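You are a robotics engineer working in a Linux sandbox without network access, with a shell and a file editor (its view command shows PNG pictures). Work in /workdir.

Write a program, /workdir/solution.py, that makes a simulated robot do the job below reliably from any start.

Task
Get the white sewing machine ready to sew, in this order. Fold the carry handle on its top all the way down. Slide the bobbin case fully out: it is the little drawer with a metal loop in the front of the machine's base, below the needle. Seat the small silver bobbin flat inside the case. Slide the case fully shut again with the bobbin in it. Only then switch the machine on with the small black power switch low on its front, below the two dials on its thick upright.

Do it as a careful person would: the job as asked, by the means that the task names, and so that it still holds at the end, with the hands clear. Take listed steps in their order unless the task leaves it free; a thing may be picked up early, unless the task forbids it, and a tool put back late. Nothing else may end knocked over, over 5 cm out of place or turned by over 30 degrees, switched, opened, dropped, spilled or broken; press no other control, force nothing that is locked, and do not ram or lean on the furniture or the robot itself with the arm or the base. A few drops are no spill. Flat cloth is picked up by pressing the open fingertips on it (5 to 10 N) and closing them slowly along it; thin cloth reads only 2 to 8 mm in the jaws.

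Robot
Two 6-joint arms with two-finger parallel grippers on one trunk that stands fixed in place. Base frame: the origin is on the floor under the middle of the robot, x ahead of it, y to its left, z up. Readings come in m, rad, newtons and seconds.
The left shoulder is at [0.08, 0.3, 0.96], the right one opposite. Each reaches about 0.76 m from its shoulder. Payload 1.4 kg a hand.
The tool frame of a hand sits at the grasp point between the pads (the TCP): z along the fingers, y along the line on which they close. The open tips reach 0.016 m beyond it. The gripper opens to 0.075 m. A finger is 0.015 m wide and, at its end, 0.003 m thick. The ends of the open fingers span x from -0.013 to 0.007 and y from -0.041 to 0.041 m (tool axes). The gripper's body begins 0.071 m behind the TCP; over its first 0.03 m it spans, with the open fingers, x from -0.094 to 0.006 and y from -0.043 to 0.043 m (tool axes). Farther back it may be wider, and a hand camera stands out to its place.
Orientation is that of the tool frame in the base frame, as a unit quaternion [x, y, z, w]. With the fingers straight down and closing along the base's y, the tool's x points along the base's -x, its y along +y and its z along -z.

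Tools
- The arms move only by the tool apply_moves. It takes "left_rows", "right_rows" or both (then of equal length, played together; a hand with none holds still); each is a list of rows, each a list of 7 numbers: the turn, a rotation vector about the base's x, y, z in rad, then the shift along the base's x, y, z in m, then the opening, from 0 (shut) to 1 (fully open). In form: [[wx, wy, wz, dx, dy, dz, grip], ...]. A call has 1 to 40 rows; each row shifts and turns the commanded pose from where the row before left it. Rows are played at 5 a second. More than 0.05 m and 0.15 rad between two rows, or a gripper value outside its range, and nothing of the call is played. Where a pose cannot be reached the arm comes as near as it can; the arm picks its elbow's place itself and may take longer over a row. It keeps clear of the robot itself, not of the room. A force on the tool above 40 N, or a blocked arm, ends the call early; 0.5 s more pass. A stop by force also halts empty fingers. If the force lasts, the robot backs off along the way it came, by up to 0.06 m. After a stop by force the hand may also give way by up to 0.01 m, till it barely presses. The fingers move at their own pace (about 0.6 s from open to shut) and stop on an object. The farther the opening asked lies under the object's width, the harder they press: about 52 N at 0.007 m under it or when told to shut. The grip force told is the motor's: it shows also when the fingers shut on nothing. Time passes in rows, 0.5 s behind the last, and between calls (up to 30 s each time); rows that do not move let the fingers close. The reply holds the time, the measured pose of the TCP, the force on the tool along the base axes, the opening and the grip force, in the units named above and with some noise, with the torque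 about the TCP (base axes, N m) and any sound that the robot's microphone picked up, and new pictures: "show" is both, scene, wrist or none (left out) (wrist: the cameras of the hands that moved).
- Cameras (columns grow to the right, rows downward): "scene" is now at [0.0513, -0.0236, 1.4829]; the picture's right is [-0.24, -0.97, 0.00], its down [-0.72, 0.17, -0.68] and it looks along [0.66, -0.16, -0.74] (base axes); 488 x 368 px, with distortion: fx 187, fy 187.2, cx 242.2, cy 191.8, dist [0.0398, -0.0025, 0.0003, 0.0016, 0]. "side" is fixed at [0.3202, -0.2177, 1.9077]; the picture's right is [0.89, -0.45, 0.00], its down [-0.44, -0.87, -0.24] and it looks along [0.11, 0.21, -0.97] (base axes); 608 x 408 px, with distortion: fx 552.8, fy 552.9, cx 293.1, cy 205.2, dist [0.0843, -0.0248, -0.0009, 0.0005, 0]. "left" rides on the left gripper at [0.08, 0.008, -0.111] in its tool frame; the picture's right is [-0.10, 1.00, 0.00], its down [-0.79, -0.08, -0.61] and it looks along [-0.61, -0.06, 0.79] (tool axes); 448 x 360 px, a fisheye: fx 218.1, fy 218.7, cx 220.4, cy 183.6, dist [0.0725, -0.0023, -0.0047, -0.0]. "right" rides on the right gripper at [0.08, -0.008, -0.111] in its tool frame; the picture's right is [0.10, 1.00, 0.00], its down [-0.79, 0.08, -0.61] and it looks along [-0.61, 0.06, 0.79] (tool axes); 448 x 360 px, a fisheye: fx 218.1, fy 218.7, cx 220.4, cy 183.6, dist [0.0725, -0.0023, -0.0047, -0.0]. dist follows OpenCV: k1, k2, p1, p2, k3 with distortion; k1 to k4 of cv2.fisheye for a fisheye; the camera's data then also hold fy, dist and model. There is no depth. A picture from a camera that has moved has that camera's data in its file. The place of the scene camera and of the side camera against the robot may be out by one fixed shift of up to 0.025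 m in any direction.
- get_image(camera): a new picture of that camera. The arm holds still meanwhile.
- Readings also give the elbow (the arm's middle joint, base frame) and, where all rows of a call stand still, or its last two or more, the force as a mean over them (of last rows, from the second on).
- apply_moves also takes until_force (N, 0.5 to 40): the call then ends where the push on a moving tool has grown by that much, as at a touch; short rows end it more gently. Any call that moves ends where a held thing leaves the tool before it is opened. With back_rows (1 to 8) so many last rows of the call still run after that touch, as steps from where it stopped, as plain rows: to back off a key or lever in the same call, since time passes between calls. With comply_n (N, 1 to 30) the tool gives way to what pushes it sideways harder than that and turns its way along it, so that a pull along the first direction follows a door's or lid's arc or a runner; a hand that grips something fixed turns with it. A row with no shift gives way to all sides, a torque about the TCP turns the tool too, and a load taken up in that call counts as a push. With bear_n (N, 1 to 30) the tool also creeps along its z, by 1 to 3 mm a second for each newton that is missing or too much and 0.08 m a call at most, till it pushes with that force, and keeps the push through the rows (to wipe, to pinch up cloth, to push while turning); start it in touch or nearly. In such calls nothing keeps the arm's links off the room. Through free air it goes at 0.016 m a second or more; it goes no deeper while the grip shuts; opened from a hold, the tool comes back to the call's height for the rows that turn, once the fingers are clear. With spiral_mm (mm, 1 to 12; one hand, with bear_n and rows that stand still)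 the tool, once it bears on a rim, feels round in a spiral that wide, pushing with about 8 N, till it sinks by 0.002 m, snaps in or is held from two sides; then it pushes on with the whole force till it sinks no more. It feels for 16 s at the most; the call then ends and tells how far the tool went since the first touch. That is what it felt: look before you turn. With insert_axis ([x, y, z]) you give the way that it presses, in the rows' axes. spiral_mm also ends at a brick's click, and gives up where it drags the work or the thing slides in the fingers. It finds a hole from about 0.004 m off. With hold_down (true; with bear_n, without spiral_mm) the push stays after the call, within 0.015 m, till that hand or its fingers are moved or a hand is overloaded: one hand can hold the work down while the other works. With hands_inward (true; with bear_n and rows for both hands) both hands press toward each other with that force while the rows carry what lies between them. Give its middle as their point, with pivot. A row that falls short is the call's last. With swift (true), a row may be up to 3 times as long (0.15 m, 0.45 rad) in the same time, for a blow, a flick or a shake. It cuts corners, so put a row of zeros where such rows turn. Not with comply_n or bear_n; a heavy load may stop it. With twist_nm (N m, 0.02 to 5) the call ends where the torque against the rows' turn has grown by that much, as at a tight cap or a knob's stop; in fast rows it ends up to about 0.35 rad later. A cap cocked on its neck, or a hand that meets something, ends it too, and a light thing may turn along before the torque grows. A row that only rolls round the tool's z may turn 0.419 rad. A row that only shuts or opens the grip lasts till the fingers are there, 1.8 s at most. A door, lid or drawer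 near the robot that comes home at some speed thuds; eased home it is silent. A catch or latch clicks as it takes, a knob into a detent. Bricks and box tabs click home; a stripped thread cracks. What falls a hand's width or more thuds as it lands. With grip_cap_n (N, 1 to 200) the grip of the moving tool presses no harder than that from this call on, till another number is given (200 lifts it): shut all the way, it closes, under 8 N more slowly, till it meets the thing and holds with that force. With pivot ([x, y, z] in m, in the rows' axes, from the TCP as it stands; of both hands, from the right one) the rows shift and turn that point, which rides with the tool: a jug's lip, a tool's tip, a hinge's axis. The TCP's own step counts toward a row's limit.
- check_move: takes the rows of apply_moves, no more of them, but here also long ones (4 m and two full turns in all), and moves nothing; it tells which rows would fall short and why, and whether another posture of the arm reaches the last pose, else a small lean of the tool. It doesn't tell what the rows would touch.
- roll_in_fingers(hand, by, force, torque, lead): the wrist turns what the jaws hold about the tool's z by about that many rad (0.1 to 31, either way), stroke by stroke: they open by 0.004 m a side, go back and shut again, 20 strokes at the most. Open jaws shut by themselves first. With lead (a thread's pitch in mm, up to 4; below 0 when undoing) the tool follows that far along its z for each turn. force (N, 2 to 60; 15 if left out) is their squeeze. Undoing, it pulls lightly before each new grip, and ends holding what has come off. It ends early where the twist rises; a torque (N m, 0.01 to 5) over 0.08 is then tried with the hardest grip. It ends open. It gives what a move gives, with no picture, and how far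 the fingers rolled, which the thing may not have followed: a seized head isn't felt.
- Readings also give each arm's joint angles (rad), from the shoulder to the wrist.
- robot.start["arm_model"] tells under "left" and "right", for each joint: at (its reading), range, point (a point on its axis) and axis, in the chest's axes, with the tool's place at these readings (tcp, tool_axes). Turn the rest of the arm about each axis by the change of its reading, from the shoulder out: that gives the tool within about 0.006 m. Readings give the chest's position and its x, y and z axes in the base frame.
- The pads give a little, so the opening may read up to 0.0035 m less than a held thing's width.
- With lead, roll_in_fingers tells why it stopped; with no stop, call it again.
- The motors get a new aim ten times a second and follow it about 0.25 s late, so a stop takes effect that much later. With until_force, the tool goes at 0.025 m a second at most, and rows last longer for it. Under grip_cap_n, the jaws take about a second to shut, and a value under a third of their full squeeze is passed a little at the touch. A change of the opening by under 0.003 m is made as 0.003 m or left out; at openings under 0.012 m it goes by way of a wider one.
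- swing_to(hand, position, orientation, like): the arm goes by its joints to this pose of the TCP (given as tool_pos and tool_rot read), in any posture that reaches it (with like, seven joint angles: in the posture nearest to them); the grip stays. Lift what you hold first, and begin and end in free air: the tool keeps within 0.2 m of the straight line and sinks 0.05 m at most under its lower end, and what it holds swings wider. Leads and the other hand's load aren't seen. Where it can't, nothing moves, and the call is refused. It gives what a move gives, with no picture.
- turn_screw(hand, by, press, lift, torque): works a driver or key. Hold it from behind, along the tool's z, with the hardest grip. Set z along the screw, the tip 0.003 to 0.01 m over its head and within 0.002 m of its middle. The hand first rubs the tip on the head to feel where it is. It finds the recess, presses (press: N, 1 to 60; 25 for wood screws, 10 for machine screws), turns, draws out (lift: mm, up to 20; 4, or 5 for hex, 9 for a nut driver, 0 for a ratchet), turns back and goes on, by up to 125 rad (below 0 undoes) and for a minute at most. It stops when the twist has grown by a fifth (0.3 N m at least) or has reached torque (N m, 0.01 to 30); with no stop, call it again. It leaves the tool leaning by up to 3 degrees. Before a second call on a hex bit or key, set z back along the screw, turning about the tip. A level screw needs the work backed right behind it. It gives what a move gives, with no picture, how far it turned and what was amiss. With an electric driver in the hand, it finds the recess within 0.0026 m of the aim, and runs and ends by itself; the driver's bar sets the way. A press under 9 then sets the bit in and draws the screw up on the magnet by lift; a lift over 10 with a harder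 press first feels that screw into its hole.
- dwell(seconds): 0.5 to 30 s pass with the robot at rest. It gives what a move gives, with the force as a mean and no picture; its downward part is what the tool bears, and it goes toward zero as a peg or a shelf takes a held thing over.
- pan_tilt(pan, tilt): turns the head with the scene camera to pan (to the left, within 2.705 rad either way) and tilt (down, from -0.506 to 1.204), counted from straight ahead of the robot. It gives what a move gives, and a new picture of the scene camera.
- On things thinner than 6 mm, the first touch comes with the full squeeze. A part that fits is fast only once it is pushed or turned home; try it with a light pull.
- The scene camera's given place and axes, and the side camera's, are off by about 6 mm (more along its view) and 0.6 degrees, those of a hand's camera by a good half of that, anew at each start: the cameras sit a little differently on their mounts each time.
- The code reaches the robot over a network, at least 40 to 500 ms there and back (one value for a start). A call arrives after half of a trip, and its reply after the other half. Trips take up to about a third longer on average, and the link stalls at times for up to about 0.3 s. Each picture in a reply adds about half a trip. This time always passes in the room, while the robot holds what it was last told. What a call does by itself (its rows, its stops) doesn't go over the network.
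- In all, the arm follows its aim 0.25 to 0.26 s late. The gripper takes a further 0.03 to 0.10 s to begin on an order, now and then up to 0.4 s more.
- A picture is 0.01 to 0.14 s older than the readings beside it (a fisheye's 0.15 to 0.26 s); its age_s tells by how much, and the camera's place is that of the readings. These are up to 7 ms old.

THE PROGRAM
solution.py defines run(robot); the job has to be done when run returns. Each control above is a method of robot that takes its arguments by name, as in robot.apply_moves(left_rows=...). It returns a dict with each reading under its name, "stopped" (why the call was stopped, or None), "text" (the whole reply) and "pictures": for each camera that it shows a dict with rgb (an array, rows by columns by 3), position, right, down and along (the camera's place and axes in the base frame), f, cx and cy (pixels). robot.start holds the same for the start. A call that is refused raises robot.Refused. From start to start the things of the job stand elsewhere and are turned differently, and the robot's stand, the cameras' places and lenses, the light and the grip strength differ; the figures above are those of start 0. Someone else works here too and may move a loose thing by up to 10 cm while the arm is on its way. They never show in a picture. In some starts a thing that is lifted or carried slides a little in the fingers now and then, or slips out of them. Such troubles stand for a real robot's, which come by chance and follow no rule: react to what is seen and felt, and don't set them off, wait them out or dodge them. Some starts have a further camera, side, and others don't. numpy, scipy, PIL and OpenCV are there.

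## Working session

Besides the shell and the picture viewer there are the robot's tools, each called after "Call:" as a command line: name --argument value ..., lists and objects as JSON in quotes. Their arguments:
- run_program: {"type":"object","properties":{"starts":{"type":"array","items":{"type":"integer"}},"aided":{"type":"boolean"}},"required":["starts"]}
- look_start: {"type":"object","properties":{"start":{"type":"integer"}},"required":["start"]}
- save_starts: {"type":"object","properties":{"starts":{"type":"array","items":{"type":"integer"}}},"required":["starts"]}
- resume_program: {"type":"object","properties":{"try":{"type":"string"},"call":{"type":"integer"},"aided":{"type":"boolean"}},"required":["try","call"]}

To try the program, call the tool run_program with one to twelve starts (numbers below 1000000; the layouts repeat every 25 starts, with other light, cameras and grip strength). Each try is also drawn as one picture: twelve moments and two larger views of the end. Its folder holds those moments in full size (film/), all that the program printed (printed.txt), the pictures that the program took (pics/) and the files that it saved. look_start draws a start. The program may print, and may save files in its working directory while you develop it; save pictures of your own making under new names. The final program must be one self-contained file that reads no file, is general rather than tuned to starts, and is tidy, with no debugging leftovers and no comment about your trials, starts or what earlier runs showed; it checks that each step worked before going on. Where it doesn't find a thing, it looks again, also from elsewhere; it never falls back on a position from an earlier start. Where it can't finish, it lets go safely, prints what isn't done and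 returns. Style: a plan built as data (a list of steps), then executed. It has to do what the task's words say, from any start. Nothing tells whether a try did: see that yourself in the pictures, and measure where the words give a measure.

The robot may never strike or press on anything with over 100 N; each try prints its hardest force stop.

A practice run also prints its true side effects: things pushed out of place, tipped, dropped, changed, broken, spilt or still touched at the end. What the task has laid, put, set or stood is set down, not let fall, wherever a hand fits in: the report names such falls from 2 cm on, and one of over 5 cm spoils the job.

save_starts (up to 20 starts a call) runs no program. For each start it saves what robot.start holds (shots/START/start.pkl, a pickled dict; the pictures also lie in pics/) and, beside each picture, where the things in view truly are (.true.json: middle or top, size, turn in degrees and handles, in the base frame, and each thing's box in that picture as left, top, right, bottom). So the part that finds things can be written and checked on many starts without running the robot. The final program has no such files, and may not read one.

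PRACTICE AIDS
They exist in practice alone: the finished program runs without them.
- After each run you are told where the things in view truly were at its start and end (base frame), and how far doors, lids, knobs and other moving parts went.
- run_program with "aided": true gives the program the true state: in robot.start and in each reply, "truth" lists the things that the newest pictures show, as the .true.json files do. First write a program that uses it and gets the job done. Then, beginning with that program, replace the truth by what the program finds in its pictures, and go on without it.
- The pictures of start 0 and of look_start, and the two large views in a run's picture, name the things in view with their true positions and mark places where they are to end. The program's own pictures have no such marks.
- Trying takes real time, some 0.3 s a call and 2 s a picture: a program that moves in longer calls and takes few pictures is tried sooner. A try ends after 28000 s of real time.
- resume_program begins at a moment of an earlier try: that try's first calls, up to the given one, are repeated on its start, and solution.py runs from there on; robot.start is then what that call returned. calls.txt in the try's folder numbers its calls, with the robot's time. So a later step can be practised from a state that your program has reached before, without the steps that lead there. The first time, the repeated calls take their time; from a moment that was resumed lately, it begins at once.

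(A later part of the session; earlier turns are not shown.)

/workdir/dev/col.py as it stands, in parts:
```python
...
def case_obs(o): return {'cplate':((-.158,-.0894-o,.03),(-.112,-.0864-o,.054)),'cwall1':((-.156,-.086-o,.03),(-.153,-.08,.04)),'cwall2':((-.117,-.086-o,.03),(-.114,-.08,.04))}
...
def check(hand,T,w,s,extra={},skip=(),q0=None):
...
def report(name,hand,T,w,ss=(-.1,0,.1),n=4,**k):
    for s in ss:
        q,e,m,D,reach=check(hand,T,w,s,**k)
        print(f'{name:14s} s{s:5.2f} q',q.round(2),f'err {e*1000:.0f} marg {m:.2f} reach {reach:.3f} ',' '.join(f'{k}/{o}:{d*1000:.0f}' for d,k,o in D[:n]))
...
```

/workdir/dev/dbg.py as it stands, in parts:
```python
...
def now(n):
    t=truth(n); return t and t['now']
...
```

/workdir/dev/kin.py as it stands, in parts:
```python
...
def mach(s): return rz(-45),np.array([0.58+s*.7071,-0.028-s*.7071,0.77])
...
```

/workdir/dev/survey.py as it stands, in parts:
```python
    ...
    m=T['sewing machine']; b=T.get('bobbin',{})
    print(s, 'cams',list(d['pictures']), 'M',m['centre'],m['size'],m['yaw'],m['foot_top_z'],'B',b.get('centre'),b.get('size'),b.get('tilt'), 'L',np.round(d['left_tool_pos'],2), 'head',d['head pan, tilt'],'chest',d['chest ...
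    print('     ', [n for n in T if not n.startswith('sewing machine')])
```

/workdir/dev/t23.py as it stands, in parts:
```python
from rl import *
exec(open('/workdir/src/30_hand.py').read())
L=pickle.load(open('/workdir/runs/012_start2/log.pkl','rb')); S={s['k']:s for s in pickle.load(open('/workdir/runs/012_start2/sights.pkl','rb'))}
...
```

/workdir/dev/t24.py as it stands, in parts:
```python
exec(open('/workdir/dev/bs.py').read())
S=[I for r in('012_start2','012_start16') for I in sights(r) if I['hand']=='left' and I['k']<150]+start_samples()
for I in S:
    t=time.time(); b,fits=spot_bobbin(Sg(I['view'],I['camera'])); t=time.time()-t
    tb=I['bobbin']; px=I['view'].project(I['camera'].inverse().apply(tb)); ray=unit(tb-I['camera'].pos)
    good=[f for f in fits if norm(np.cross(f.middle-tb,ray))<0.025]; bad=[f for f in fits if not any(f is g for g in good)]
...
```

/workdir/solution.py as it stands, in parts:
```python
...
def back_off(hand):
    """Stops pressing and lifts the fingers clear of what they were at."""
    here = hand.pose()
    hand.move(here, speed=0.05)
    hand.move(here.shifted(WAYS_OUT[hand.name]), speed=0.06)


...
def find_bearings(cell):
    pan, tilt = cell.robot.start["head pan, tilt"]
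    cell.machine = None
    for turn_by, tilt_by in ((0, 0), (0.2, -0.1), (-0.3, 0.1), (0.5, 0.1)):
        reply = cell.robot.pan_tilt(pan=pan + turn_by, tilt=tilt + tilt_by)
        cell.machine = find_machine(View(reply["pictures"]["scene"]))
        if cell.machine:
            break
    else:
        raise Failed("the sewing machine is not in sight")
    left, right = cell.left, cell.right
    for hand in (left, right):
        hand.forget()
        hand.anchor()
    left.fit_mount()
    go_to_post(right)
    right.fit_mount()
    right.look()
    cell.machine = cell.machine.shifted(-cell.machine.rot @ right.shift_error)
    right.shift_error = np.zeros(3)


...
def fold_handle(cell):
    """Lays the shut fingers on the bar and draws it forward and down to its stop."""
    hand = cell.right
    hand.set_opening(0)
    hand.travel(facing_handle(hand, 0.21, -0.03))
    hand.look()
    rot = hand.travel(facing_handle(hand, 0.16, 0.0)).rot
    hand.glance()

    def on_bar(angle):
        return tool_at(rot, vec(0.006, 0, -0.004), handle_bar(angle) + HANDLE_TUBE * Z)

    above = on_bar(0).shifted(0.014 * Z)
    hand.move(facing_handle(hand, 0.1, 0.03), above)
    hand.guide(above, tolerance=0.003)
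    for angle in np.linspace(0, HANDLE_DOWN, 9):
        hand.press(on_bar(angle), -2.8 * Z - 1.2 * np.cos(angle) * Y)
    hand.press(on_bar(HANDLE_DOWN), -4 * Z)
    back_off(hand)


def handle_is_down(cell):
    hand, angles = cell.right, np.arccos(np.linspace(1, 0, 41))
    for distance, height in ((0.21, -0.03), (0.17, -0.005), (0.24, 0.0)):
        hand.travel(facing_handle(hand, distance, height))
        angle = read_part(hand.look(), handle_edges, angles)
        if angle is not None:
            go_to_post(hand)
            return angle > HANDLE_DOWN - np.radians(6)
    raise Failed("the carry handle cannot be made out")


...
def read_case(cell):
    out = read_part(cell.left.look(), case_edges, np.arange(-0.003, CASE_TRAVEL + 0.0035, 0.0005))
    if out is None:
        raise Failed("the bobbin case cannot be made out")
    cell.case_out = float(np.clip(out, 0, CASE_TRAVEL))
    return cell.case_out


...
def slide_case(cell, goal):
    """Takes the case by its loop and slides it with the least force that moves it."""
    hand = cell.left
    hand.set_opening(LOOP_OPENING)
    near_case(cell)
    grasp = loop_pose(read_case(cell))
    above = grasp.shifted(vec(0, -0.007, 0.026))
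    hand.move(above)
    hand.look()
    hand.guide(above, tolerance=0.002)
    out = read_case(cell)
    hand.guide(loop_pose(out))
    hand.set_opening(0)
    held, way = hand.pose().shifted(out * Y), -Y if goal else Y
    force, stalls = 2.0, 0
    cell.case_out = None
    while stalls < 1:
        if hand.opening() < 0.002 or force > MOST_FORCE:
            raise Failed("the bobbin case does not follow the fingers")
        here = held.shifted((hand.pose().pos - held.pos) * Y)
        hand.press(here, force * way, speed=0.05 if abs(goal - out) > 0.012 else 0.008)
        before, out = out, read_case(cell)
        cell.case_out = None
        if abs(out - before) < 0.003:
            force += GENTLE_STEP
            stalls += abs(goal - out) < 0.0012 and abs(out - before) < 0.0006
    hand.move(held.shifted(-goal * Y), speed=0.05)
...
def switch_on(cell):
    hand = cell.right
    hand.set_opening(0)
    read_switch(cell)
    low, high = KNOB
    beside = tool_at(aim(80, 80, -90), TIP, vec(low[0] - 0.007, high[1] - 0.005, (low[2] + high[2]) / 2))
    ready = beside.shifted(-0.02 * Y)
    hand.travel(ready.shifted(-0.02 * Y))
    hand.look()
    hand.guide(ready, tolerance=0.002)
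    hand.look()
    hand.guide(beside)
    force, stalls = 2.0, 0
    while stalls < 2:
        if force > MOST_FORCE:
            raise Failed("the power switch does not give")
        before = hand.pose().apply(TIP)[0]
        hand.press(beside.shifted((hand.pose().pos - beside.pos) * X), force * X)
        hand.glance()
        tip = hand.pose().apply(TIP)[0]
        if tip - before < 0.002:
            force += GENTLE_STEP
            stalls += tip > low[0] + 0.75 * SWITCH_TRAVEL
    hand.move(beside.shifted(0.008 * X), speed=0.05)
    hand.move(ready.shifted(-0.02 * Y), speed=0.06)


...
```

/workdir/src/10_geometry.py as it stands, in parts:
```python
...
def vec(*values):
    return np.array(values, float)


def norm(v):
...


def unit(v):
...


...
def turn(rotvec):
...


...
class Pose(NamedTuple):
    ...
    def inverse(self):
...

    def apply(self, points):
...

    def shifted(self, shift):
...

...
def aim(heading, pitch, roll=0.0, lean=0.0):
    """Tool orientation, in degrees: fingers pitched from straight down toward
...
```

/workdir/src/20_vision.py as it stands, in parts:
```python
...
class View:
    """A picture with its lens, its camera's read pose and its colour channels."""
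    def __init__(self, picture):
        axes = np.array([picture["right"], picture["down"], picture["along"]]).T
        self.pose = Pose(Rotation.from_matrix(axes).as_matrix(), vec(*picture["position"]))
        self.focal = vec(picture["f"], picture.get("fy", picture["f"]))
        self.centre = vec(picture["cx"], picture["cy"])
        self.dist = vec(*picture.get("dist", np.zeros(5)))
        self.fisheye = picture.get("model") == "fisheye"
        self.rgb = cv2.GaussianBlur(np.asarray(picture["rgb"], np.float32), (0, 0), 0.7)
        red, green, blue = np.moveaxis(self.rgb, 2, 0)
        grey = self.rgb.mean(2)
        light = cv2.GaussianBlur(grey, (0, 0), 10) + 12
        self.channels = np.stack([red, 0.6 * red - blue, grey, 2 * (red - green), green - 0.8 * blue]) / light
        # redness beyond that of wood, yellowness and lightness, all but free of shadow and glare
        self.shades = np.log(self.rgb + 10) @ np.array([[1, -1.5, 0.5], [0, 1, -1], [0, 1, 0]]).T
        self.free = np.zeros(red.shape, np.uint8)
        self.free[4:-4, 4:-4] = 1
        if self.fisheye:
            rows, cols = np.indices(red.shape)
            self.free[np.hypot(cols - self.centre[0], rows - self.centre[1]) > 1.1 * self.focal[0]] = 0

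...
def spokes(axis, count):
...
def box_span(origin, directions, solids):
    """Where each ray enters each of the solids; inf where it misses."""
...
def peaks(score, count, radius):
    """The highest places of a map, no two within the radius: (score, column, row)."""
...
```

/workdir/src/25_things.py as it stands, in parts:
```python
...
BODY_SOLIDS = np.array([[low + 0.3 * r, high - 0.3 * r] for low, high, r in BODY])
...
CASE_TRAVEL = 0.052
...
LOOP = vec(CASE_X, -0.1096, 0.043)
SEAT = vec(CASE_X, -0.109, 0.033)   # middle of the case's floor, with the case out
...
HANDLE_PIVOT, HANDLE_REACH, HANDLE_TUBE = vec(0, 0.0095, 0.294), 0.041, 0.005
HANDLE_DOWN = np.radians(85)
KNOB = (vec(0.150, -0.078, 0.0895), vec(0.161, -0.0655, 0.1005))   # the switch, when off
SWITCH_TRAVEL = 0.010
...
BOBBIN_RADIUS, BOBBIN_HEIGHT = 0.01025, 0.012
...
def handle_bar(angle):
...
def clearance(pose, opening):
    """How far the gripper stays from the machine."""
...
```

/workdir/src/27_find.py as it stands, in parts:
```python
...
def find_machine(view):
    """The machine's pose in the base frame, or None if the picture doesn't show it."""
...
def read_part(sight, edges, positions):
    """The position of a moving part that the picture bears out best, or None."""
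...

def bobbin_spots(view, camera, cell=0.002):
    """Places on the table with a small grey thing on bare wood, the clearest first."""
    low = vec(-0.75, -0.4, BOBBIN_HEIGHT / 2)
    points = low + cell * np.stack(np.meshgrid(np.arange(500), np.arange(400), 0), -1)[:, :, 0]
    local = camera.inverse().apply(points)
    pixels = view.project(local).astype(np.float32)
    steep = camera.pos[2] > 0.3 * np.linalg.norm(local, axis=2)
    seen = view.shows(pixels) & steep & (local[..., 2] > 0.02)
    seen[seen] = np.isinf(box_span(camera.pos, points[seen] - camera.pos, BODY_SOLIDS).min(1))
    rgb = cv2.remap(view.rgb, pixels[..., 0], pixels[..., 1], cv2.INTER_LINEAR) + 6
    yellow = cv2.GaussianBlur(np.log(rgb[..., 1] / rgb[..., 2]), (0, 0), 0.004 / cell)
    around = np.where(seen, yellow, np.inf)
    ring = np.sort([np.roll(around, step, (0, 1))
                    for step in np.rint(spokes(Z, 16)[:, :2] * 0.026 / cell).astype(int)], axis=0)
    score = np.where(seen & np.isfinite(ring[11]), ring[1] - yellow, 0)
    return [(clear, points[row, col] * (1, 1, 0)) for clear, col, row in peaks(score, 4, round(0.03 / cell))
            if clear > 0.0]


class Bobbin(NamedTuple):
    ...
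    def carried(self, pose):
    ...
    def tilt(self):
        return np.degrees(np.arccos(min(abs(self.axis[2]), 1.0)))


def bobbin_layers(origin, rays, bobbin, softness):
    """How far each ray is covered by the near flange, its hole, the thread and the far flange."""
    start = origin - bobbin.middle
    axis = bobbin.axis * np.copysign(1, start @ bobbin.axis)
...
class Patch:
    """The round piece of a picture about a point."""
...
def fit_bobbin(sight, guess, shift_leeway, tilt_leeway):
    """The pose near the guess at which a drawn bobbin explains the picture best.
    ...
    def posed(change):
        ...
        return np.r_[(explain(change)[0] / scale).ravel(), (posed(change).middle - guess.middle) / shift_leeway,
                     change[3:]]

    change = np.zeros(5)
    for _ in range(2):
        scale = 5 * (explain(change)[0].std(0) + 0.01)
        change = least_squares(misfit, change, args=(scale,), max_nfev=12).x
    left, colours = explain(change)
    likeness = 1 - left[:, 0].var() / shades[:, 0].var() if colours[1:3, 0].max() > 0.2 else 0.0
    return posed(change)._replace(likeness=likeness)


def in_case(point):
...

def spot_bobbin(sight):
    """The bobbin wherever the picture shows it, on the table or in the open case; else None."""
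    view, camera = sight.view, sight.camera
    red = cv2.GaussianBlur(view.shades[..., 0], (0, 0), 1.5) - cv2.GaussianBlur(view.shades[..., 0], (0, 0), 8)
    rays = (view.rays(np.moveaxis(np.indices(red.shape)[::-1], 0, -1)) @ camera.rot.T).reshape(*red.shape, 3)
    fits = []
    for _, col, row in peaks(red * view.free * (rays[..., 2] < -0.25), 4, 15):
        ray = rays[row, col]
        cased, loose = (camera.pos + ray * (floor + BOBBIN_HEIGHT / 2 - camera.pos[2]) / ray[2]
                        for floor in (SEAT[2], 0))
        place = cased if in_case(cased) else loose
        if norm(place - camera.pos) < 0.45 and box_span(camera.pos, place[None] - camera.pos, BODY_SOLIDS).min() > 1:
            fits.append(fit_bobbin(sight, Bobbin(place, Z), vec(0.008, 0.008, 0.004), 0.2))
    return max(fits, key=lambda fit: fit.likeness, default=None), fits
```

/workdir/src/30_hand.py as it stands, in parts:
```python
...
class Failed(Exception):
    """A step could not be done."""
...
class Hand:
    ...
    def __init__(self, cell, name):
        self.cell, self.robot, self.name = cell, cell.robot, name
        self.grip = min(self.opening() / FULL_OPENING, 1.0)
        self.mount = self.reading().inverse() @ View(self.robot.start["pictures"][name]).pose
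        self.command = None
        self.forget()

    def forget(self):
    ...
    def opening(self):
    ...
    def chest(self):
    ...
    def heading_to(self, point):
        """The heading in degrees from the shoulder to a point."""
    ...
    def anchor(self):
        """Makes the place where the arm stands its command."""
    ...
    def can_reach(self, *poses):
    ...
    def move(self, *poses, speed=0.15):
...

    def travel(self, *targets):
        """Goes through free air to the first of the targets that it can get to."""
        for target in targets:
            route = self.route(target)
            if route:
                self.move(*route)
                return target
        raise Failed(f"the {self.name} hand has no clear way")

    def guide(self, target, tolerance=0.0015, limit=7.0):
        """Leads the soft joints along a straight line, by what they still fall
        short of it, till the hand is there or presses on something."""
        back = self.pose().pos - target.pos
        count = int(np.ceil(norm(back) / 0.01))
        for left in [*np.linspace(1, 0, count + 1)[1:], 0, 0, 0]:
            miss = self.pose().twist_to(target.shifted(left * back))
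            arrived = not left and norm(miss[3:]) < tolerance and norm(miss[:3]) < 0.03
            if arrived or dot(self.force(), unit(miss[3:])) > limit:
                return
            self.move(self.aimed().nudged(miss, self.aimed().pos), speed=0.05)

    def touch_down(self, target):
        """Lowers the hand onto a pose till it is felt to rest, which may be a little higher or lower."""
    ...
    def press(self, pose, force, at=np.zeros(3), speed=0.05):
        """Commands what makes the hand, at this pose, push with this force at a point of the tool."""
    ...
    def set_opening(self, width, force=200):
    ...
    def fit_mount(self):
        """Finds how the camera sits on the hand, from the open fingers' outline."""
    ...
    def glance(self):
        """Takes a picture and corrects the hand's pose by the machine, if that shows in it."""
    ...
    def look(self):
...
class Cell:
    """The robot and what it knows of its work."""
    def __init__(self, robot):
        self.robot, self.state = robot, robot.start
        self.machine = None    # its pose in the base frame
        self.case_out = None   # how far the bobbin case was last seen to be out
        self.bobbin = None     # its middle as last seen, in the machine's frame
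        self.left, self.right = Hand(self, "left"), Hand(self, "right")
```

View /workdir/dev/a.png

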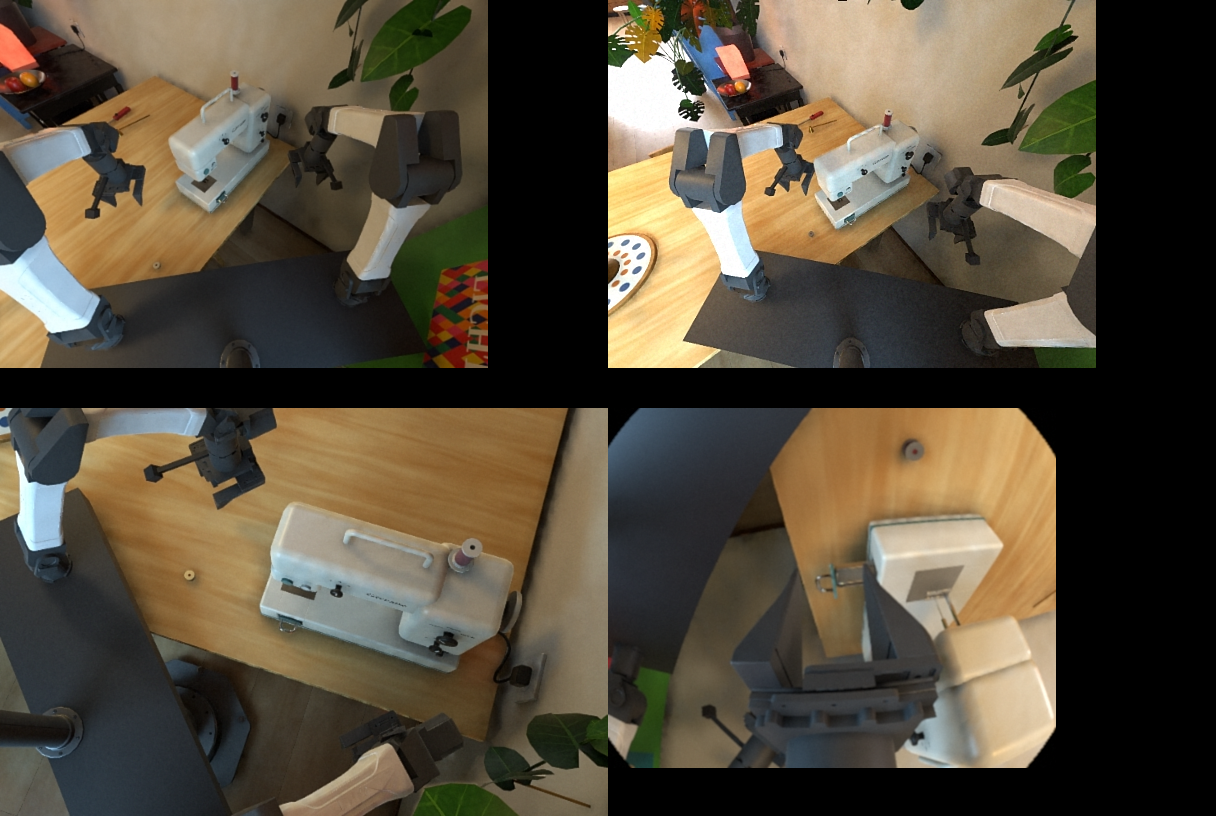

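```bash
cd /workdir && python3 - <<'EOF'
s=open('src/20_vision.py').read()
s=s.replace('''[0, 1, 0]]).T
''','''[0, 1, 0]]).T
        self.shades[..., 0] = np.maximum(self.shades[..., 0], -0.08)
''')
open('src/20_vision.py','w').write(s)
s=open('src/27_find.py').read()
s=s.replace('''    likeness = 1 - left[:, 0].var() / shades[:, 0].var() if colours[1:3, 0].max() > 0.2 else 0.0
    return posed(change)._replace(likeness=likeness)''','''    flange, hole, thread, _, ground = colours[:5, 0]
    red_on_grey = max(hole, thread) - max(flange, 0) > 0.25 and ground < 0.2
    return posed(change)._replace(likeness=red_on_grey * (1 - left[:, 0].var() / shades[:, 0].var()))''')
open('src/27_find.py','w').write(s)
EOF
python3 dev/t25.py; python3 dev/t24.py | sed 's/np.float64//g' | grep -v "vis good \[(0.9[0-9]*).*\] bad \[\]" | grep -v "    good \[\] bad \[\]"| awk '{printf "%s%s",$0,(NR%2?"  ||  ":"\n")}'
```

```text
like | red: near hole thread far back | yellow: near thread back | left | threadpx
good 60
[[  0.9   -0.04   0.09   0.31  -0.01  -0.03  -0.02  -0.4    0.16   0.01   5.6 ]
 [  0.93  -0.02   0.26   0.45   0.06  -0.02   0.01  -0.13   0.2    0.01   6.89]
 [  0.96   0.08   0.66   0.63   0.13   0.03   0.11   0.06   0.46   0.02  30.15]
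 [  0.98   0.2    0.82   0.85   0.19   0.07   0.18   0.25   0.55   0.04 161.36]
 [  0.99   0.22   0.91   1.03   0.22   0.09   0.2    0.25   0.56   0.05 200.19]]
bad 22
[[  0.61  -0.06  -0.06  -0.01  -0.03  -0.05   0.02  -0.07   0.05   0.03  34.48]
 [  0.64  -0.04  -0.05   0.03  -0.03  -0.05   0.04   0.2    0.15   0.04  37.35]
 [  0.69  -0.04  -0.04   0.24   0.04  -0.03   0.26   0.34   0.42   0.04 128.7 ]
 [  0.79  -0.03   0.34   0.31   0.13   0.     0.32   0.42   0.47   0.07 179.11]
 [  0.83   0.04   1.25   0.31   0.19   0.01   0.51   0.43   0.53   0.07 181.74]]
2 39 [-441.  -71.    6.]     good [] bad [(0.61), (0.58), (0.58)] 0.3s  ||  2 42 [-441.  -71.    6.]     good [] bad [(0.6), (0.68), (0.63), (0.67)] 0.5s
2 44 [-441.  -71.    6.]     good [] bad [(0.57), (0.58), (0.69)] 0.6s  ||  2 56 [-441.  -71.    6.]     good [] bad [(0.61), (0.33)] 0.7s
2 62 [-441.  -71.    6.]     good [] bad [(0.69), (0.7)] 0.6s  ||  2 64 [-441.  -71.    6.]     good [] bad [(0.71), (0.7)] 0.9s
2 66 [-441.  -71.    6.]     good [] bad [(0.65), (0.65)] 0.5s  ||  2 70 [-441.  -71.    6.]     good [] bad [(0.52)] 0.8s
2 72 [-441.  -71.    6.]     good [] bad [(0.57), (0.58), (0.56)] 0.9s  ||  2 74 [-441.  -71.    6.]     good [] bad [(0.47)] 0.9s
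2 76 [-441.  -71.    6.]     good [] bad [(0.67), (0.67)] 0.9s  ||  2 81 [-441.  -71.    6.]     good [] bad [(0.52), (0.53)] 0.6s
2 85 [-441.  -71.    6.]     good [] bad [(0.6), (0.58), (0.7), (0.52)] 0.3s  ||  2 98 [-441.  -71.    6.] vis good [(0.93), (0.93)] bad [(0.65)] 0.5s
2 105 [-441.  -71.    6.] vis good [] bad [] 1.3s  ||  2 107 [-442.  -67.    6.] vis good [] bad [] 1.1s
2 109 [-445.  -69.   53.] vis good [(0.85), (0.83), (0.85)] bad [] 0.4s  ||  2 112 [-186. -136.   91.] vis good [(0.83), (0.0)] bad [(0.58), (0.48)] 0.4s
2 114 [-142. -114.   69.] vis good [(0.82), (0.84)] bad [(0.5), (0.48)] 0.4s  ||  2 119 [-139. -112.   64.] vis good [(0.85), (0.84)] bad [(0.77)] 0.4s
2 135 [-136. -106.   39.] vis good [(0.93), (0.94)] bad [(0.64), (0.59)] 0.5s  ||  2 138 [-136. -106.   39.] vis good [(0.94)] bad [(0.69), (0.66)] 0.4s
2 142 [-136. -106.   39.] vis good [(0.95)] bad [(0.45), (0.46), (0.64)] 0.4s  ||  2 144 [-136. -106.   39.] vis good [(0.94)] bad [(0.67)] 0.6s
2 148 [-136. -106.   39.] vis good [(0.96)] bad [(0.55), (0.52)] 0.7s  ||  16 41 [-291.  -40.    6.] vis good [(0.97)] bad [(0.65)] 0.1s
16 44 [-291.  -40.    6.]     good [] bad [(0.62)] 0.5s  ||  16 58 [-291.  -40.    6.]     good [] bad [(0.79), (0.78)] 0.7s
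16 62 [-291.  -40.    6.]     good [] bad [(0.74), (0.74)] 0.8s  ||  16 78 [-291.  -40.    6.]     good [] bad [(0.64)] 0.7s
16 89 [-291.  -40.    6.] vis good [(0.97)] bad [(0.69)] 0.3s  ||  16 96 [-291.  -40.    6.] vis good [(0.96)] bad [(0.83)] 0.2s
16 106 [-291.  -40.    6.] vis good [(0.95), (0.96)] bad [(0.65)] 0.5s  ||  16 108 [-291.  -40.    6.] vis good [(0.97), (0.97)] bad [(0.59)] 0.4s
16 110 [-294.  -42.   51.] vis good [(0.85), (0.83), (0.85)] bad [] 0.4s  ||  16 114 [-189. -135.   81.] vis good [(0.88), (0.84)] bad [(0.68)] 0.4s
16 116 [-145. -111.   74.] vis good [(0.85), (0.85)] bad [] 0.4s  ||  16 118 [-139. -112.   73.] vis good [(0.85), (0.86)] bad [] 0.4s
16 138 [-139. -109.   39.] vis good [(0.96)] bad [(0.67), (0.69), (0.67)] 0.4s  ||  20 0 [-389.  -54.    6.] vis good [] bad [] 0.0sTraceback (most recent call last):
  File "/workdir/dev/t25.py", line 21, in <module>
    mosaic(ims,6,'dev/a.png'); pickle.dump((G,B),open('dev/gb.pkl','wb'))
    ~~~~~~^^^^^^^^^^^^^^^^^^^
  File "/workdir/dev/mos.py", line 3, in mosaic
    H=max(i.shape[0] for i in ims);W=max(i.shape[1] for i in ims)
ValueError: max() iterable argument is empty
```

```bash
cd /workdir && sed -i 's/- max(flange, 0) > 0.25/- max(flange, 0) > 0.3/' src/27_find.py && cat > dev/t26.py <<'EOF'
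from col import *
HOLD=vec(0.0015,0,0.0095)
for pitch in(10,15,25,35,40):
  for lean in(5,10):
    rot=aim(0,pitch,lean=lean); T=Pose(rot,SEAT+0.0075*Z-rot@HOLD)
    report(f'p{pitch} l{lean}','left',T,0.029,ss=(0,),n=5,extra={k:v for k,v in case_obs(0.052).items()})
for s in(-.1,0,.1):
  for z in(0.028,0.058):
    for pitch in (15,25,40):
      rot=aim(0,pitch,lean=10); T=Pose(rot,vec(-0.2,-0.131,z)-rot@HOLD); B=Pose(*kin.mach(s))@T
      print(s,z,pitch,'clear %.3f'%clearance(T,0.02),'camera base',B.apply(vec(0.08,0,-0.111)).round(3),'tcp',B.pos.round(3))
EOF
python3 dev/t26.py | cut -c1-200
```

```text
p10 l5         s 0.00 q [ 0.76  0.87  1.2   0.89  1.65 -0.04] err 0 marg 0.65 reach 0.458  finger/base:2 tip/base:6 tip/cwall2:6 finger/cplate:7 tip/cplate:10
p10 l10        s 0.00 q [ 0.8   0.88  1.2   0.89  1.74 -0.02] err 0 marg 0.65 reach 0.457  finger/base:4 finger/cplate:5 tip/cwall2:5 tip/base:6 finger/cwall2:9
p15 l5         s 0.00 q [ 0.76  0.78  1.37  0.72  1.65 -0.05] err 0 marg 0.81 reach 0.436  finger/base:1 tip/base:6 tip/cwall2:7 finger/cplate:7 tip/cplate:10
p15 l10        s 0.00 q [ 0.8   0.79  1.37  0.72  1.74 -0.04] err 0 marg 0.82 reach 0.436  finger/base:4 finger/cplate:5 tip/base:6 tip/cwall2:6 tip/cplate:9
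p25 l5         s 0.00 q [ 0.76  0.64  1.66  0.41  1.64 -0.06] err 0 marg 1.13 reach 0.392  finger/base:1 tip/base:5 finger/cplate:6 tip/cwall2:8 tip/cplate:9
p25 l10        s 0.00 q [ 0.8   0.64  1.66  0.4   1.73 -0.07] err 0 marg 1.14 reach 0.391  finger/base:3 finger/cplate:4 tip/base:5 tip/cwall2:8 tip/cplate:9
p35 l5         s 0.00 q [ 0.76  0.53  1.9   0.09  1.63 -0.07] err 0 marg 1.15 reach 0.348  finger/base:-1 finger/cplate:5 tip/base:5 carriage/keys:8 tip/cwall2:9
p35 l10        s 0.00 q [ 0.79  0.53  1.91  0.08  1.72 -0.09] err 0 marg 1.15 reach 0.347  finger/base:2 finger/cplate:3 tip/base:5 tip/cplate:8 finger/cwall1:8
p40 l5         s 0.00 q [ 0.75  0.5   2.01 -0.07  1.62 -0.08] err 0 marg 1.04 reach 0.327  finger/base:-1 finger/cplate:4 tip/base:5 carriage/keys:7 finger/cwall1:9
p40 l10        s 0.00 q [ 0.79  0.5   2.02 -0.08  1.71 -0.11] err 0 marg 1.04 reach 0.326  finger/base:1 finger/cplate:2 tip/base:5 finger/cwall1:7 tip/cplate:8
-0.1 0.028 15 clear 0.019 camera base [0.188 0.155 0.893] tcp [0.273 0.091 0.807]
-0.1 0.028 25 clear 0.025 camera base [0.18  0.168 0.873] tcp [0.272 0.092 0.807]
-0.1 0.028 40 clear 0.032 camera base [0.173 0.184 0.839] tcp [0.271 0.094 0.806]
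-0.1 0.058 15 clear 0.029 camera base [0.188 0.155 0.923] tcp [0.273 0.091 0.837]
-0.1 0.058 25 clear 0.032 camera base [0.18  0.168 0.903] tcp [0.272 0.092 0.837]
-0.1 0.058 40 clear 0.032 camera base [0.173 0.184 0.869] tcp [0.271 0.094 0.836]
0 0.028 15 clear 0.019 camera base [0.258 0.085 0.893] tcp [0.344 0.02  0.807]
0 0.028 25 clear 0.025 camera base [0.25  0.098 0.873] tcp [0.343 0.022 0.807]
0 0.028 40 clear 0.032 camera base [0.244 0.113 0.839] tcp [0.341 0.023 0.806]
0 0.058 15 clear 0.029 camera base [0.258 0.085 0.923] tcp [0.344 0.02  0.837]
0 0.058 25 clear 0.032 camera base [0.25  0.098 0.903] tcp [0.343 0.022 0.837]
0 0.058 40 clear 0.032 camera base [0.244 0.113 0.869] tcp [0.341 0.023 0.836]
0.1 0.028 15 clear 0.019 camera base [0.329 0.014 0.893] tcp [ 0.415 -0.05   0.807]
0.1 0.028 25 clear 0.025 camera base [0.321 0.027 0.873] tcp [ 0.414 -0.049  0.807]
0.1 0.028 40 clear 0.032 camera base [0.314 0.042 0.839] tcp [ 0.412 -0.047  0.806]
0.1 0.058 15 clear 0.029 camera base [0.329 0.014 0.923] tcp [ 0.415 -0.05   0.837]
0.1 0.058 25 clear 0.032 camera base [0.321 0.027 0.903] tcp [ 0.414 -0.049  0.837]
0.1 0.058 40 clear 0.032 camera base [0.314 0.042 0.869] tcp [ 0.412 -0.047  0.836]
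```

```bash
cd /workdir && python3 - <<'EOF'
s=open('src/27_find.py').read()
s=s.replace('''        return np.degrees(np.arccos(min(abs(self.axis[2]), 1.0)))
''','''        return np.degrees(np.arccos(min(abs(self.axis[2]), 1.0)))

    def stature(self):
        """The height of its middle over what it rests on."""
        return BOBBIN_HEIGHT / 2 * abs(self.axis[2]) + BOBBIN_RADIUS * norm(self.axis[:2])
''')
i=s.index('def spot_bobbin')
s=s[:i]+'''def shows_table(sight, point):
    patch = Patch(sight, point, BOBBIN_RADIUS)
    return patch.used.any() and np.median(patch.shades[patch.used, 1]) > 0.25


def spot_bobbin(sight):
    """The bobbin wherever the picture shows it, on the table or in the open case; else None."""
    view, camera = sight.view, sight.camera
    red = cv2.GaussianBlur(view.shades[..., 0], (0, 0), 1.5) - cv2.GaussianBlur(view.shades[..., 0], (0, 0), 8)
    rays = (view.rays(np.moveaxis(np.indices(red.shape)[::-1], 0, -1)) @ camera.rot.T).reshape(*red.shape, 3)
    fits = []
    for clear, col, row in peaks(red * view.free * (rays[..., 2] < -0.25), 4, 15):
        ray = rays[row, col]
        cased, loose = (camera.pos + ray * (floor + BOBBIN_HEIGHT / 2 - camera.pos[2]) / ray[2]
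                        for floor in (SEAT[2], 0))
        way = (cased if in_case(cased) else loose) - camera.pos
        if clear > 0.1 and norm(way) < 0.4 and box_span(camera.pos, way[None], BODY_SOLIDS).min() > 1:
            for axis in (Z, *spokes(Z, 8)[:4]):
                fits.append(fit_bobbin(sight, Bobbin(camera.pos + way, axis), vec(0.008, 0.008, 0.004), 0.3))
                if fits[-1].likeness > 0.93:
                    return fits[-1]
    return max((fit for fit in fits if fit.likeness > 0.86), key=lambda fit: fit.likeness, default=None)
'''
open('src/27_find.py','w').write(s)

s=open('src/30_hand.py').read()
s=s.replace('''        self.bobbin = None     # its middle as last seen, in the machine's frame
''','''        self.specks = []       # places on the table where the head saw something like the bobbin
        self.bobbin = None     # where it last lay, in the machine's frame
        self.held = None       # how it sits in the left hand, in the tool frame
''')
open('src/30_hand.py','w').write(s)
EOF
cat > src/40_steps.py <<'EOF'

# ---------------------------------------------------------------- the steps

POSTS = {"left": Pose(aim(0, 15, lean=5), vec(-0.26, -0.14, 0.14)),
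         "right": Pose(aim(85, 38), vec(0.03, -0.28, 0.14))}
WAYS_OUT = {"left": 0.04 * Z, "right": vec(0, -0.04, 0.02)}
LOOKOUTS = [vec(-0.3, -0.06, 0), vec(-0.42, -0.03, 0), vec(-0.16, -0.15, 0), vec(-0.3, 0.08, 0), vec(-0.5, 0.08, 0)]
SEATINGS = [aim(0, pitch, lean=10) for pitch in (25, 20, 30, 15, 35)]
LOOP_OPENING, PICK_OPENING, CASE_OPENING = 0.02, 0.045, 0.027
HOLD = vec(0.0015, 0, 0.0095)     # where the pads take the bobbin, in the tool frame
PINCH = vec(-0.003, 0, 0.007)     # where they take the loop
TIP = vec(0.006, 0, 0.016)        # corner of the fingertips
FORCE_STEP, MOST_FORCE = 1.0, 16.0


def tool_at(rot, tool_point, place):
    return Pose(rot, place - rot @ tool_point)


def go_to_post(hand):
    post = POSTS[hand.name]
    hand.travel(post, post.shifted(0.04 * Z), post.shifted(0.03 * X - 0.03 * Y))


def back_off(hand):
    """Stops pressing and lifts the fingers clear of what they were at."""
    here = hand.pose()
    hand.move(here, speed=0.05)
    hand.move(here.shifted(WAYS_OUT[hand.name]), speed=0.06)


# -- taking bearings

def find_bearings(cell):
    pan, tilt = cell.robot.start["head pan, tilt"]
    for turn_by, tilt_by in ((0, 0), (0.2, -0.1), (-0.3, 0.1), (0.5, 0.1)):
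        view = View(cell.robot.pan_tilt(pan=pan + turn_by, tilt=tilt + tilt_by)["pictures"]["scene"])
        machine = find_machine(view)
        if machine:
            break
    else:
        raise Failed("the sewing machine is not in sight")
    cell.machine, cell.specks = machine, grey_specks(view, machine.inverse() @ view.pose)
    left, right = cell.left, cell.right
    for hand in (left, right):
        hand.forget()
        hand.anchor()
    left.fit_mount()
    go_to_post(right)
    right.fit_mount()
    right.look()
    cell.machine = cell.machine.shifted(-cell.machine.rot @ right.shift_error)
    right.shift_error = np.zeros(3)


# -- the carry handle

def facing_handle(hand, distance, height):
    bar = handle_bar(0)
    heading = hand.heading_to(bar)
    return Pose(aim(heading, 72), bar + turn(np.radians(heading) * Z) @ vec(-distance, 0, height))


def read_handle(cell):
    hand, angles = cell.right, np.radians(np.r_[0:30:5, np.degrees(np.arccos(np.linspace(0.85, 0, 35)))])
    for distance, height in ((0.21, -0.03), (0.17, -0.005), (0.24, 0.0)):
        hand.travel(facing_handle(hand, distance, height))
        angle = read_part(hand.look(), handle_edges, angles)
        if angle is not None:
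            return angle
    raise Failed("the carry handle cannot be made out")


def fold_handle(cell):
    """Lays the shut fingers on the bar and draws it forward and down to its stop."""
    hand = cell.right
    hand.set_opening(0)
    start = read_handle(cell)
    rot = hand.travel(facing_handle(hand, 0.16, 0.0)).rot
    hand.glance()

    def on_bar(angle):
        return tool_at(rot, vec(0.006, 0, -0.004), handle_bar(angle) + HANDLE_TUBE * Z)

    above = on_bar(start).shifted(0.014 * Z)
    hand.move(facing_handle(hand, 0.1, 0.03), above)
    hand.guide(above, tolerance=0.003)
    for angle in np.linspace(start, HANDLE_DOWN, 9):
        hand.press(on_bar(angle), -2.8 * Z - 1.2 * np.cos(angle) * Y)
    hand.press(on_bar(HANDLE_DOWN), -4 * Z)
    back_off(hand)


def handle_is_down(cell):
    return read_handle(cell) > HANDLE_DOWN - np.radians(6)


# -- the bobbin case

def read_case(cell):
    for _ in range(2):
        out = read_part(cell.left.look(), case_edges, np.arange(-0.003, CASE_TRAVEL + 0.0035, 0.0005))
        if out is not None:
            cell.case_out = float(np.clip(out, 0, CASE_TRAVEL))
            return cell.case_out
    raise Failed("the bobbin case cannot be made out")


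def loop_pose(out):
    return tool_at(aim(0, 30, lean=15), PINCH, LOOP - out * Y)


def go_near_case(cell):
    hand = cell.left
    if norm(hand.pose().pos - LOOP) > 0.13:
        go_to_post(hand)
        hand.look()
    hand.travel(loop_pose(0.02).shifted(vec(-0.03, -0.01, 0.055)))


def slide_case(cell, goal):
    """Takes the case by its loop and slides it with the least force that moves it."""
    hand = cell.left
    hand.set_opening(LOOP_OPENING)
    go_near_case(cell)
    above = loop_pose(read_case(cell)).shifted(vec(0, -0.007, 0.026))
    hand.move(above)
    hand.look()
    hand.guide(above, tolerance=0.002)
    out = read_case(cell)
    hand.guide(loop_pose(out))
    hand.set_opening(0)
    held, way = hand.pose().shifted(out * Y), -Y if goal else Y
    force, home = 2.0, False
    while not home:
        if hand.opening() < 0.002 or force > MOST_FORCE:
            raise Failed("the bobbin case does not follow the fingers")
        here = held.shifted((hand.pose().pos - held.pos) * Y)
        hand.press(here, force * way, PINCH, speed=0.04 if abs(goal - out) > 0.02 else 0.008)
        cell.case_out = None
        before, out = out, read_case(cell)
        home = abs(goal - out) < 0.0012 and abs(out - before) < 0.0006
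        force += FORCE_STEP * (abs(out - before) < 0.003) - 0.5 * FORCE_STEP * (abs(out - before) > 0.007)
    hand.move(held.shifted(-goal * Y), speed=0.05)
    hand.set_opening(LOOP_OPENING)
    back_off(hand)


def open_case(cell):
    slide_case(cell, CASE_TRAVEL)


def shut_case(cell):
    slide_case(cell, 0.0)


def case_is_out(cell):
    return read_case(cell) > CASE_TRAVEL - 0.0012


def case_is_shut(cell):
    return read_case(cell) < 0.0012


# -- the bobbin

def find_bobbin(cell):
    """Looks from where the hand is, then over the likely places, then all round."""
    hand = cell.left
    places = ([cell.bobbin.middle] if cell.bobbin else []) + cell.specks + LOOKOUTS
    bobbin = spot_bobbin(hand.glance())
    while not bobbin:
        if not places:
            raise Failed("the bobbin is not in sight")
        place = places.pop(0) * (1, 1, 0)
        radial = hand.heading_to(place)
        if hand.try_travel(*(Pose(aim(radial + heading, pitch), place + height * Z) for height in (0.11, 0.16)
                             for heading, pitch in ((0, 20), (0, 5), (45, 10), (-45, 10), (0, -15)))):
            bobbin = spot_bobbin(hand.glance())
    cell.bobbin = bobbin


def seated(bobbin):
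    return in_case(bobbin.middle) and bobbin.tilt() < 12


def holds_bobbin(cell):
    return cell.held is not None and cell.left.grip == 0 and cell.left.opening() > 0.008


def flattest_seating(axis):
    """The orientation at the case that holds a tool-frame axis most nearly upright, and its tilt."""
    rot = max(SEATINGS, key=lambda rot: abs((rot @ axis)[2]))
    return rot, Bobbin(np.zeros(3), rot @ axis).tilt()


def handiest_pose(hand, tool_point, place, cost):
    """The cheapest pose with a point of the tool at a place on the table that is clear and in reach."""
    radial = hand.heading_to(place)
    toward_robot = 0.012 * unit((hand.chest().pos - place) * (1, 1, 0))
    choices = [(aim(radial + heading, pitch), abs(heading) + 0.5 * abs(pitch - 24))
               for heading, pitch in itertools.product(range(-90, 91, 15), range(-25, 36, 10))]
    for rot, _ in sorted(choices, key=lambda choice: cost(choice[0]) + choice[1]):
        pose = tool_at(rot, tool_point, place)
        if (all(clearance(pose.shifted(height * Z), PICK_OPENING) > 0.01 for height in (0, 0.03, 0.06, 0.1))
                and hand.can_reach(pose.shifted(0.1 * Z), pose, pose.shifted(toward_robot - 0.012 * Z))):
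            return pose
    raise Failed("the hand cannot get at that place on the table")


def grasp_for(hand, bobbin):
    """An orientation that takes the bobbin across its flanges and lets it be laid flat."""
    axis = Z if bobbin.tilt() < 20 else bobbin.axis
    if in_case(bobbin.middle):
        return SEATINGS[0]
    return handiest_pose(hand, HOLD, bobbin.middle,
                         lambda rot: 3 * flattest_seating(rot.T @ axis)[1] + 400 * abs(rot[:, 1] @ axis)).rot


def follow_bobbin(cell):
    """Looks at the bobbin again on the way to it; the robot's own body may hide it by then."""
    sight, before = cell.left.glance(), cell.bobbin
    bobbin = fit_bobbin(sight, before, vec(0.008, 0.008, 0.004), 0.2)
    if bobbin.likeness > 0.82:
        cell.bobbin = bobbin
    elif shows_table(sight, before.middle):
        raise Failed("the bobbin is no longer where it was")


def pick_bobbin(cell):
    hand, cased = cell.left, in_case(cell.bobbin.middle)
    hand.set_opening(CASE_OPENING if cased else PICK_OPENING)
    rot = grasp_for(hand, cell.bobbin)

    def over_bobbin(height):
        return tool_at(rot, HOLD, cell.bobbin.middle + height * Z)

    hand.travel(over_bobbin(0.09), over_bobbin(0.06))
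    follow_bobbin(cell)
    for height in (0.05, 0.024):
        hand.move(over_bobbin(height))
        hand.guide(over_bobbin(height), tolerance=0.003)
        follow_bobbin(cell)
    hand.touch_down(over_bobbin(0.0015))
    hand.set_opening(0, force=25)
    cell.held = Bobbin(HOLD, hand.pose().rot.T @ cell.bobbin.axis)
    hand.move(hand.pose().shifted((0.03 if cased else 0.02) * Z), speed=0.04)


def check_hold(cell):
    """Looks how the bobbin sits in the fingers by now."""
    hand = cell.left
    if not holds_bobbin(cell):
        raise Failed("the bobbin is not in the fingers")
    sight = hand.glance()
    bobbin = fit_bobbin(sight, cell.held.carried(hand.pose()), vec(0.003, 0.003, 0.004), 0.3)
    if bobbin.likeness > 0.8:
        cell.held = bobbin.carried(hand.pose().inverse())
    return sight


def resting_pose(cell, rot, place):
    """The pose in which the held bobbin rests on a place."""
    return tool_at(rot, cell.held.middle, place + cell.held.carried(Pose(rot, place)).stature() * Z)


def release_bobbin(cell, pose, opening):
    hand = cell.left
    hand.touch_down(pose)
    hand.set_opening(opening)
    cell.bobbin, cell.held = cell.held.carried(hand.pose()), None
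    hand.guide(pose.shifted(vec(0, -0.004, 0.032)), tolerance=0.005)


def put_bobbin_down(cell):
    """Lays the held bobbin on the table beside the machine, as flat as the hand can."""
    hand, place, axis = cell.left, vec(-0.36, -0.02, 0), cell.held.axis
    rot = handiest_pose(hand, HOLD, place + BOBBIN_RADIUS * Z, lambda rot: 5 * Bobbin(place, rot @ axis).tilt()).rot
    pose = resting_pose(cell, rot, place)
    hand.travel(pose.shifted(0.03 * Z))
    release_bobbin(cell, pose, PICK_OPENING)


def seat_bobbin(cell):
    hand = cell.left
    if not holds_bobbin(cell):
        find_bobbin(cell)
        if seated(cell.bobbin):
            return
        pick_bobbin(cell)
    check_hold(cell)
    rot, tilt = flattest_seating(cell.held.axis)
    if tilt > 36:
        put_bobbin_down(cell)
        raise Failed("the bobbin has to be taken anew to lie flat")

    def by_seat(*shift):
        return resting_pose(cell, rot, SEAT).shifted(vec(*shift))

    if hand.pose().pos[2] < SEAT[2] + 0.025:
        hand.try_travel(by_seat(-0.065, -0.022, -0.012), by_seat(-0.055, -0.015, 0.0))
    hand.travel(by_seat(-0.05, -0.01, 0.022), by_seat(-0.04, -0.005, 0.04))
    for shift in ((-0.04, -0.004, 0.022), (0, -0.003, 0.02)):
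        hand.look()
        hand.guide(by_seat(*shift), tolerance=0.003)
    if not check_hold(cell).placed:
        hand.look()
    release_bobbin(cell, by_seat(0, 0, 0), CASE_OPENING)


def bobbin_is_seated(cell):
    go_near_case(cell)
    find_bobbin(cell)
    return seated(cell.bobbin)


# -- the power switch

def read_switch(cell):
    hand = cell.right
    for heading, pitch in ((65, 55), (80, 60), (55, 65)):
        hand.travel(Pose(aim(heading, pitch, -85), vec(0.125, -0.135, 0.13)))
        slid = read_part(hand.look(), knob_edges, np.arange(-0.002, SWITCH_TRAVEL + 0.0025, 0.0005))
        if slid is not None:
            return float(np.clip(slid, 0, SWITCH_TRAVEL))
    raise Failed("the power switch cannot be made out")


def switch_on(cell):
    """Pushes the switch along its slot with the side of the shut fingertips."""
    hand, (low, high) = cell.right, KNOB
    hand.set_opening(0)
    flank = low[0] + read_switch(cell)
    beside = tool_at(aim(80, 80, -90), TIP, vec(flank - 0.007, high[1] - 0.005, (low[2] + high[2]) / 2))
    ready = beside.shifted(-0.02 * Y)
    hand.travel(ready.shifted(-0.02 * Y))
    hand.look()
    hand.guide(ready, tolerance=0.002)
    hand.look()
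    hand.guide(beside)
    force, tip, home = 2.0, flank, False
    while not home:
        if force > MOST_FORCE:
            raise Failed("the power switch does not give")
        hand.press(beside.shifted((hand.pose().pos - beside.pos) * X), force * X, TIP)
        hand.glance()
        before, tip = tip, hand.pose().apply(TIP)[0]
        home = tip > low[0] + 0.75 * SWITCH_TRAVEL and tip - before < 0.001
        force += FORCE_STEP * (tip - before < 0.002)
    hand.move(beside.shifted((tip - flank) * X), speed=0.05)
    hand.move(ready.shifted(-0.02 * Y), speed=0.06)


def switch_is_on(cell):
    return read_switch(cell) > 0.9 * SWITCH_TRAVEL


# -- getting clear

def withdraw_left(cell):
    go_to_post(cell.left)


def withdraw_right(cell):
    go_to_post(cell.right)


def recover(cell):
    """After trouble: stops pressing, lets go of the loop and lifts the fingers off the work."""
    for hand in (cell.left, cell.right):
        if hand.command is None:
            continue
        hand.anchor()
        hand.last_placed = None
        if hand is cell.left and not holds_bobbin(cell):
            cell.held = None
            if hand.grip == 0 and hand.opening() > 0.002:
                hand.set_opening(hand.opening() + 0.012)
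        if clearance(hand.pose(), hand.opening()) < 0.012 or hand.pose().pos[2] < 0.05:
            back_off(hand)


def free_hands(cell):
    if holds_bobbin(cell):
        put_bobbin_down(cell)
EOF
cat > src/50_plan.py <<'EOF'


# ---------------------------------------------------------------- the plan

class Step(NamedTuple):
    goal: str
    act: Callable
    check: Callable = lambda cell: True
    tries: int = 3


PLAN = [
    Step("find the sewing machine", find_bearings),
    Step("fold the carry handle down", fold_handle, handle_is_down),
    Step("take the right hand off the handle", withdraw_right),
    Step("slide the bobbin case out", open_case, case_is_out),
    Step("seat the bobbin in the case", seat_bobbin, bobbin_is_seated, tries=8),
    Step("slide the bobbin case shut", shut_case, case_is_shut),
    Step("take the left hand off the case", withdraw_left),
    Step("switch the machine on", switch_on, switch_is_on),
    Step("take the right hand off the switch", withdraw_right),
]

RETREAT = [
    Step("lay the bobbin down", free_hands),
    Step("take the left hand away", withdraw_left, tries=1),
    Step("take the right hand away", withdraw_right, tries=1),
]


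def attempt(cell, step):
    try:
        step.act(cell)
        if step.check(cell):
            return True
        print(f"The check after '{step.goal}' failed.")
    except (Failed, cell.robot.Refused) as trouble:
        print(f"Trouble with '{step.goal}': {trouble}")
    return False


def carry_out(cell, step):
    for _ in range(step.tries):
        if attempt(cell, step):
            return True
        attempt(cell, Step("get clear", recover))
    return False


def run(robot):
    cell = Cell(robot)
    for index, step in enumerate(PLAN):
        if not carry_out(cell, step):
            for way_out in RETREAT if cell.machine else []:
                carry_out(cell, way_out)
            print("Not done: " + "; ".join(step.goal for step in PLAN[index:]) + ".")
            return
    print("The sewing machine is ready to sew.")
EOF
python3 - <<'EOF'
s=open('/workdir/src/30_hand.py').read()
a=s.index('    def travel(self'); b=s.index('    def guide(self')
s=s[:a]+'''    def try_travel(self, *targets):
        """Goes through free air to the first of the targets that it can get to, if any."""
        for target in targets:
            route = self.route(target)
            if route:
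                self.move(*route)
                return target
        return None

    def travel(self, *targets):
        target = self.try_travel(*targets)
        if not target:
            raise Failed(f"the {self.name} hand has no clear way")
        return target

'''+s[b:]
open('/workdir/src/30_hand.py','w').write(s)
s=open('/workdir/src/27_find.py').read()
s=s.replace('def bobbin_spots(','def grey_specks(').replace('''    return [(clear, points[row, col] * (1, 1, 0)) for clear, col, row in peaks(score, 4, round(0.03 / cell))
            if clear > 0.0]''','''    return [points[row, col] for clear, col, row in peaks(score, 3, round(0.03 / cell)) if clear > 0.0]''')
open('/workdir/src/27_find.py','w').write(s)
EOF
cat dev/t8.py | head -30; grep -l bobbin_spots dev/*.py
```

```text
from mdl import *
import time
keep=[]
_f=fit_camera
def fit_camera(*a,**k):
    f=_f(*a,**k); keep.append(f); return f
import mdl; mdl.fit_camera=fit_camera
for s in range(40):
    T=[t for t in json.load(open(f'/workdir/shots/{s}/pics/000_scene.true.json'))['things'] if t['name']=='bobbin'][0]
    v=View(load(f'/workdir/shots/{s}/pics/000_scene.png')); t=time.time(); keep.clear(); M=find_machine(v); dt=time.time()-t; G=true_machine(s)
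    best=max(keep,key=lambda f:f.support*f.share); good=[np.linalg.norm((v.pose@f.camera.inverse()).pos-G.pos)<0.05 for f in keep]
    bad=max([(round(f.share,2),round(f.support)) for f,g in zip(keep,good) if not g],default=None)
    if M is None: print(s,'none',best.share,best.support); continue
    b=G.inverse().apply(vec(*T['centre'])); sp=bobbin_spots(v,M.inverse()@v.pose)
    print(s,f'{dt:.1f}s {best.share:.2f} {best.support:.0f} n{sum(good)}',bad,((M.pos-G.pos)*1000).round(),np.degrees(turn_between(G.rot,M.rot))[2].round(1),' '.join(f'{c:.2f}:{np.linalg.norm((p-b)[:2])*1000:.0f}' for c,p in sp))
dev/t8.py
```

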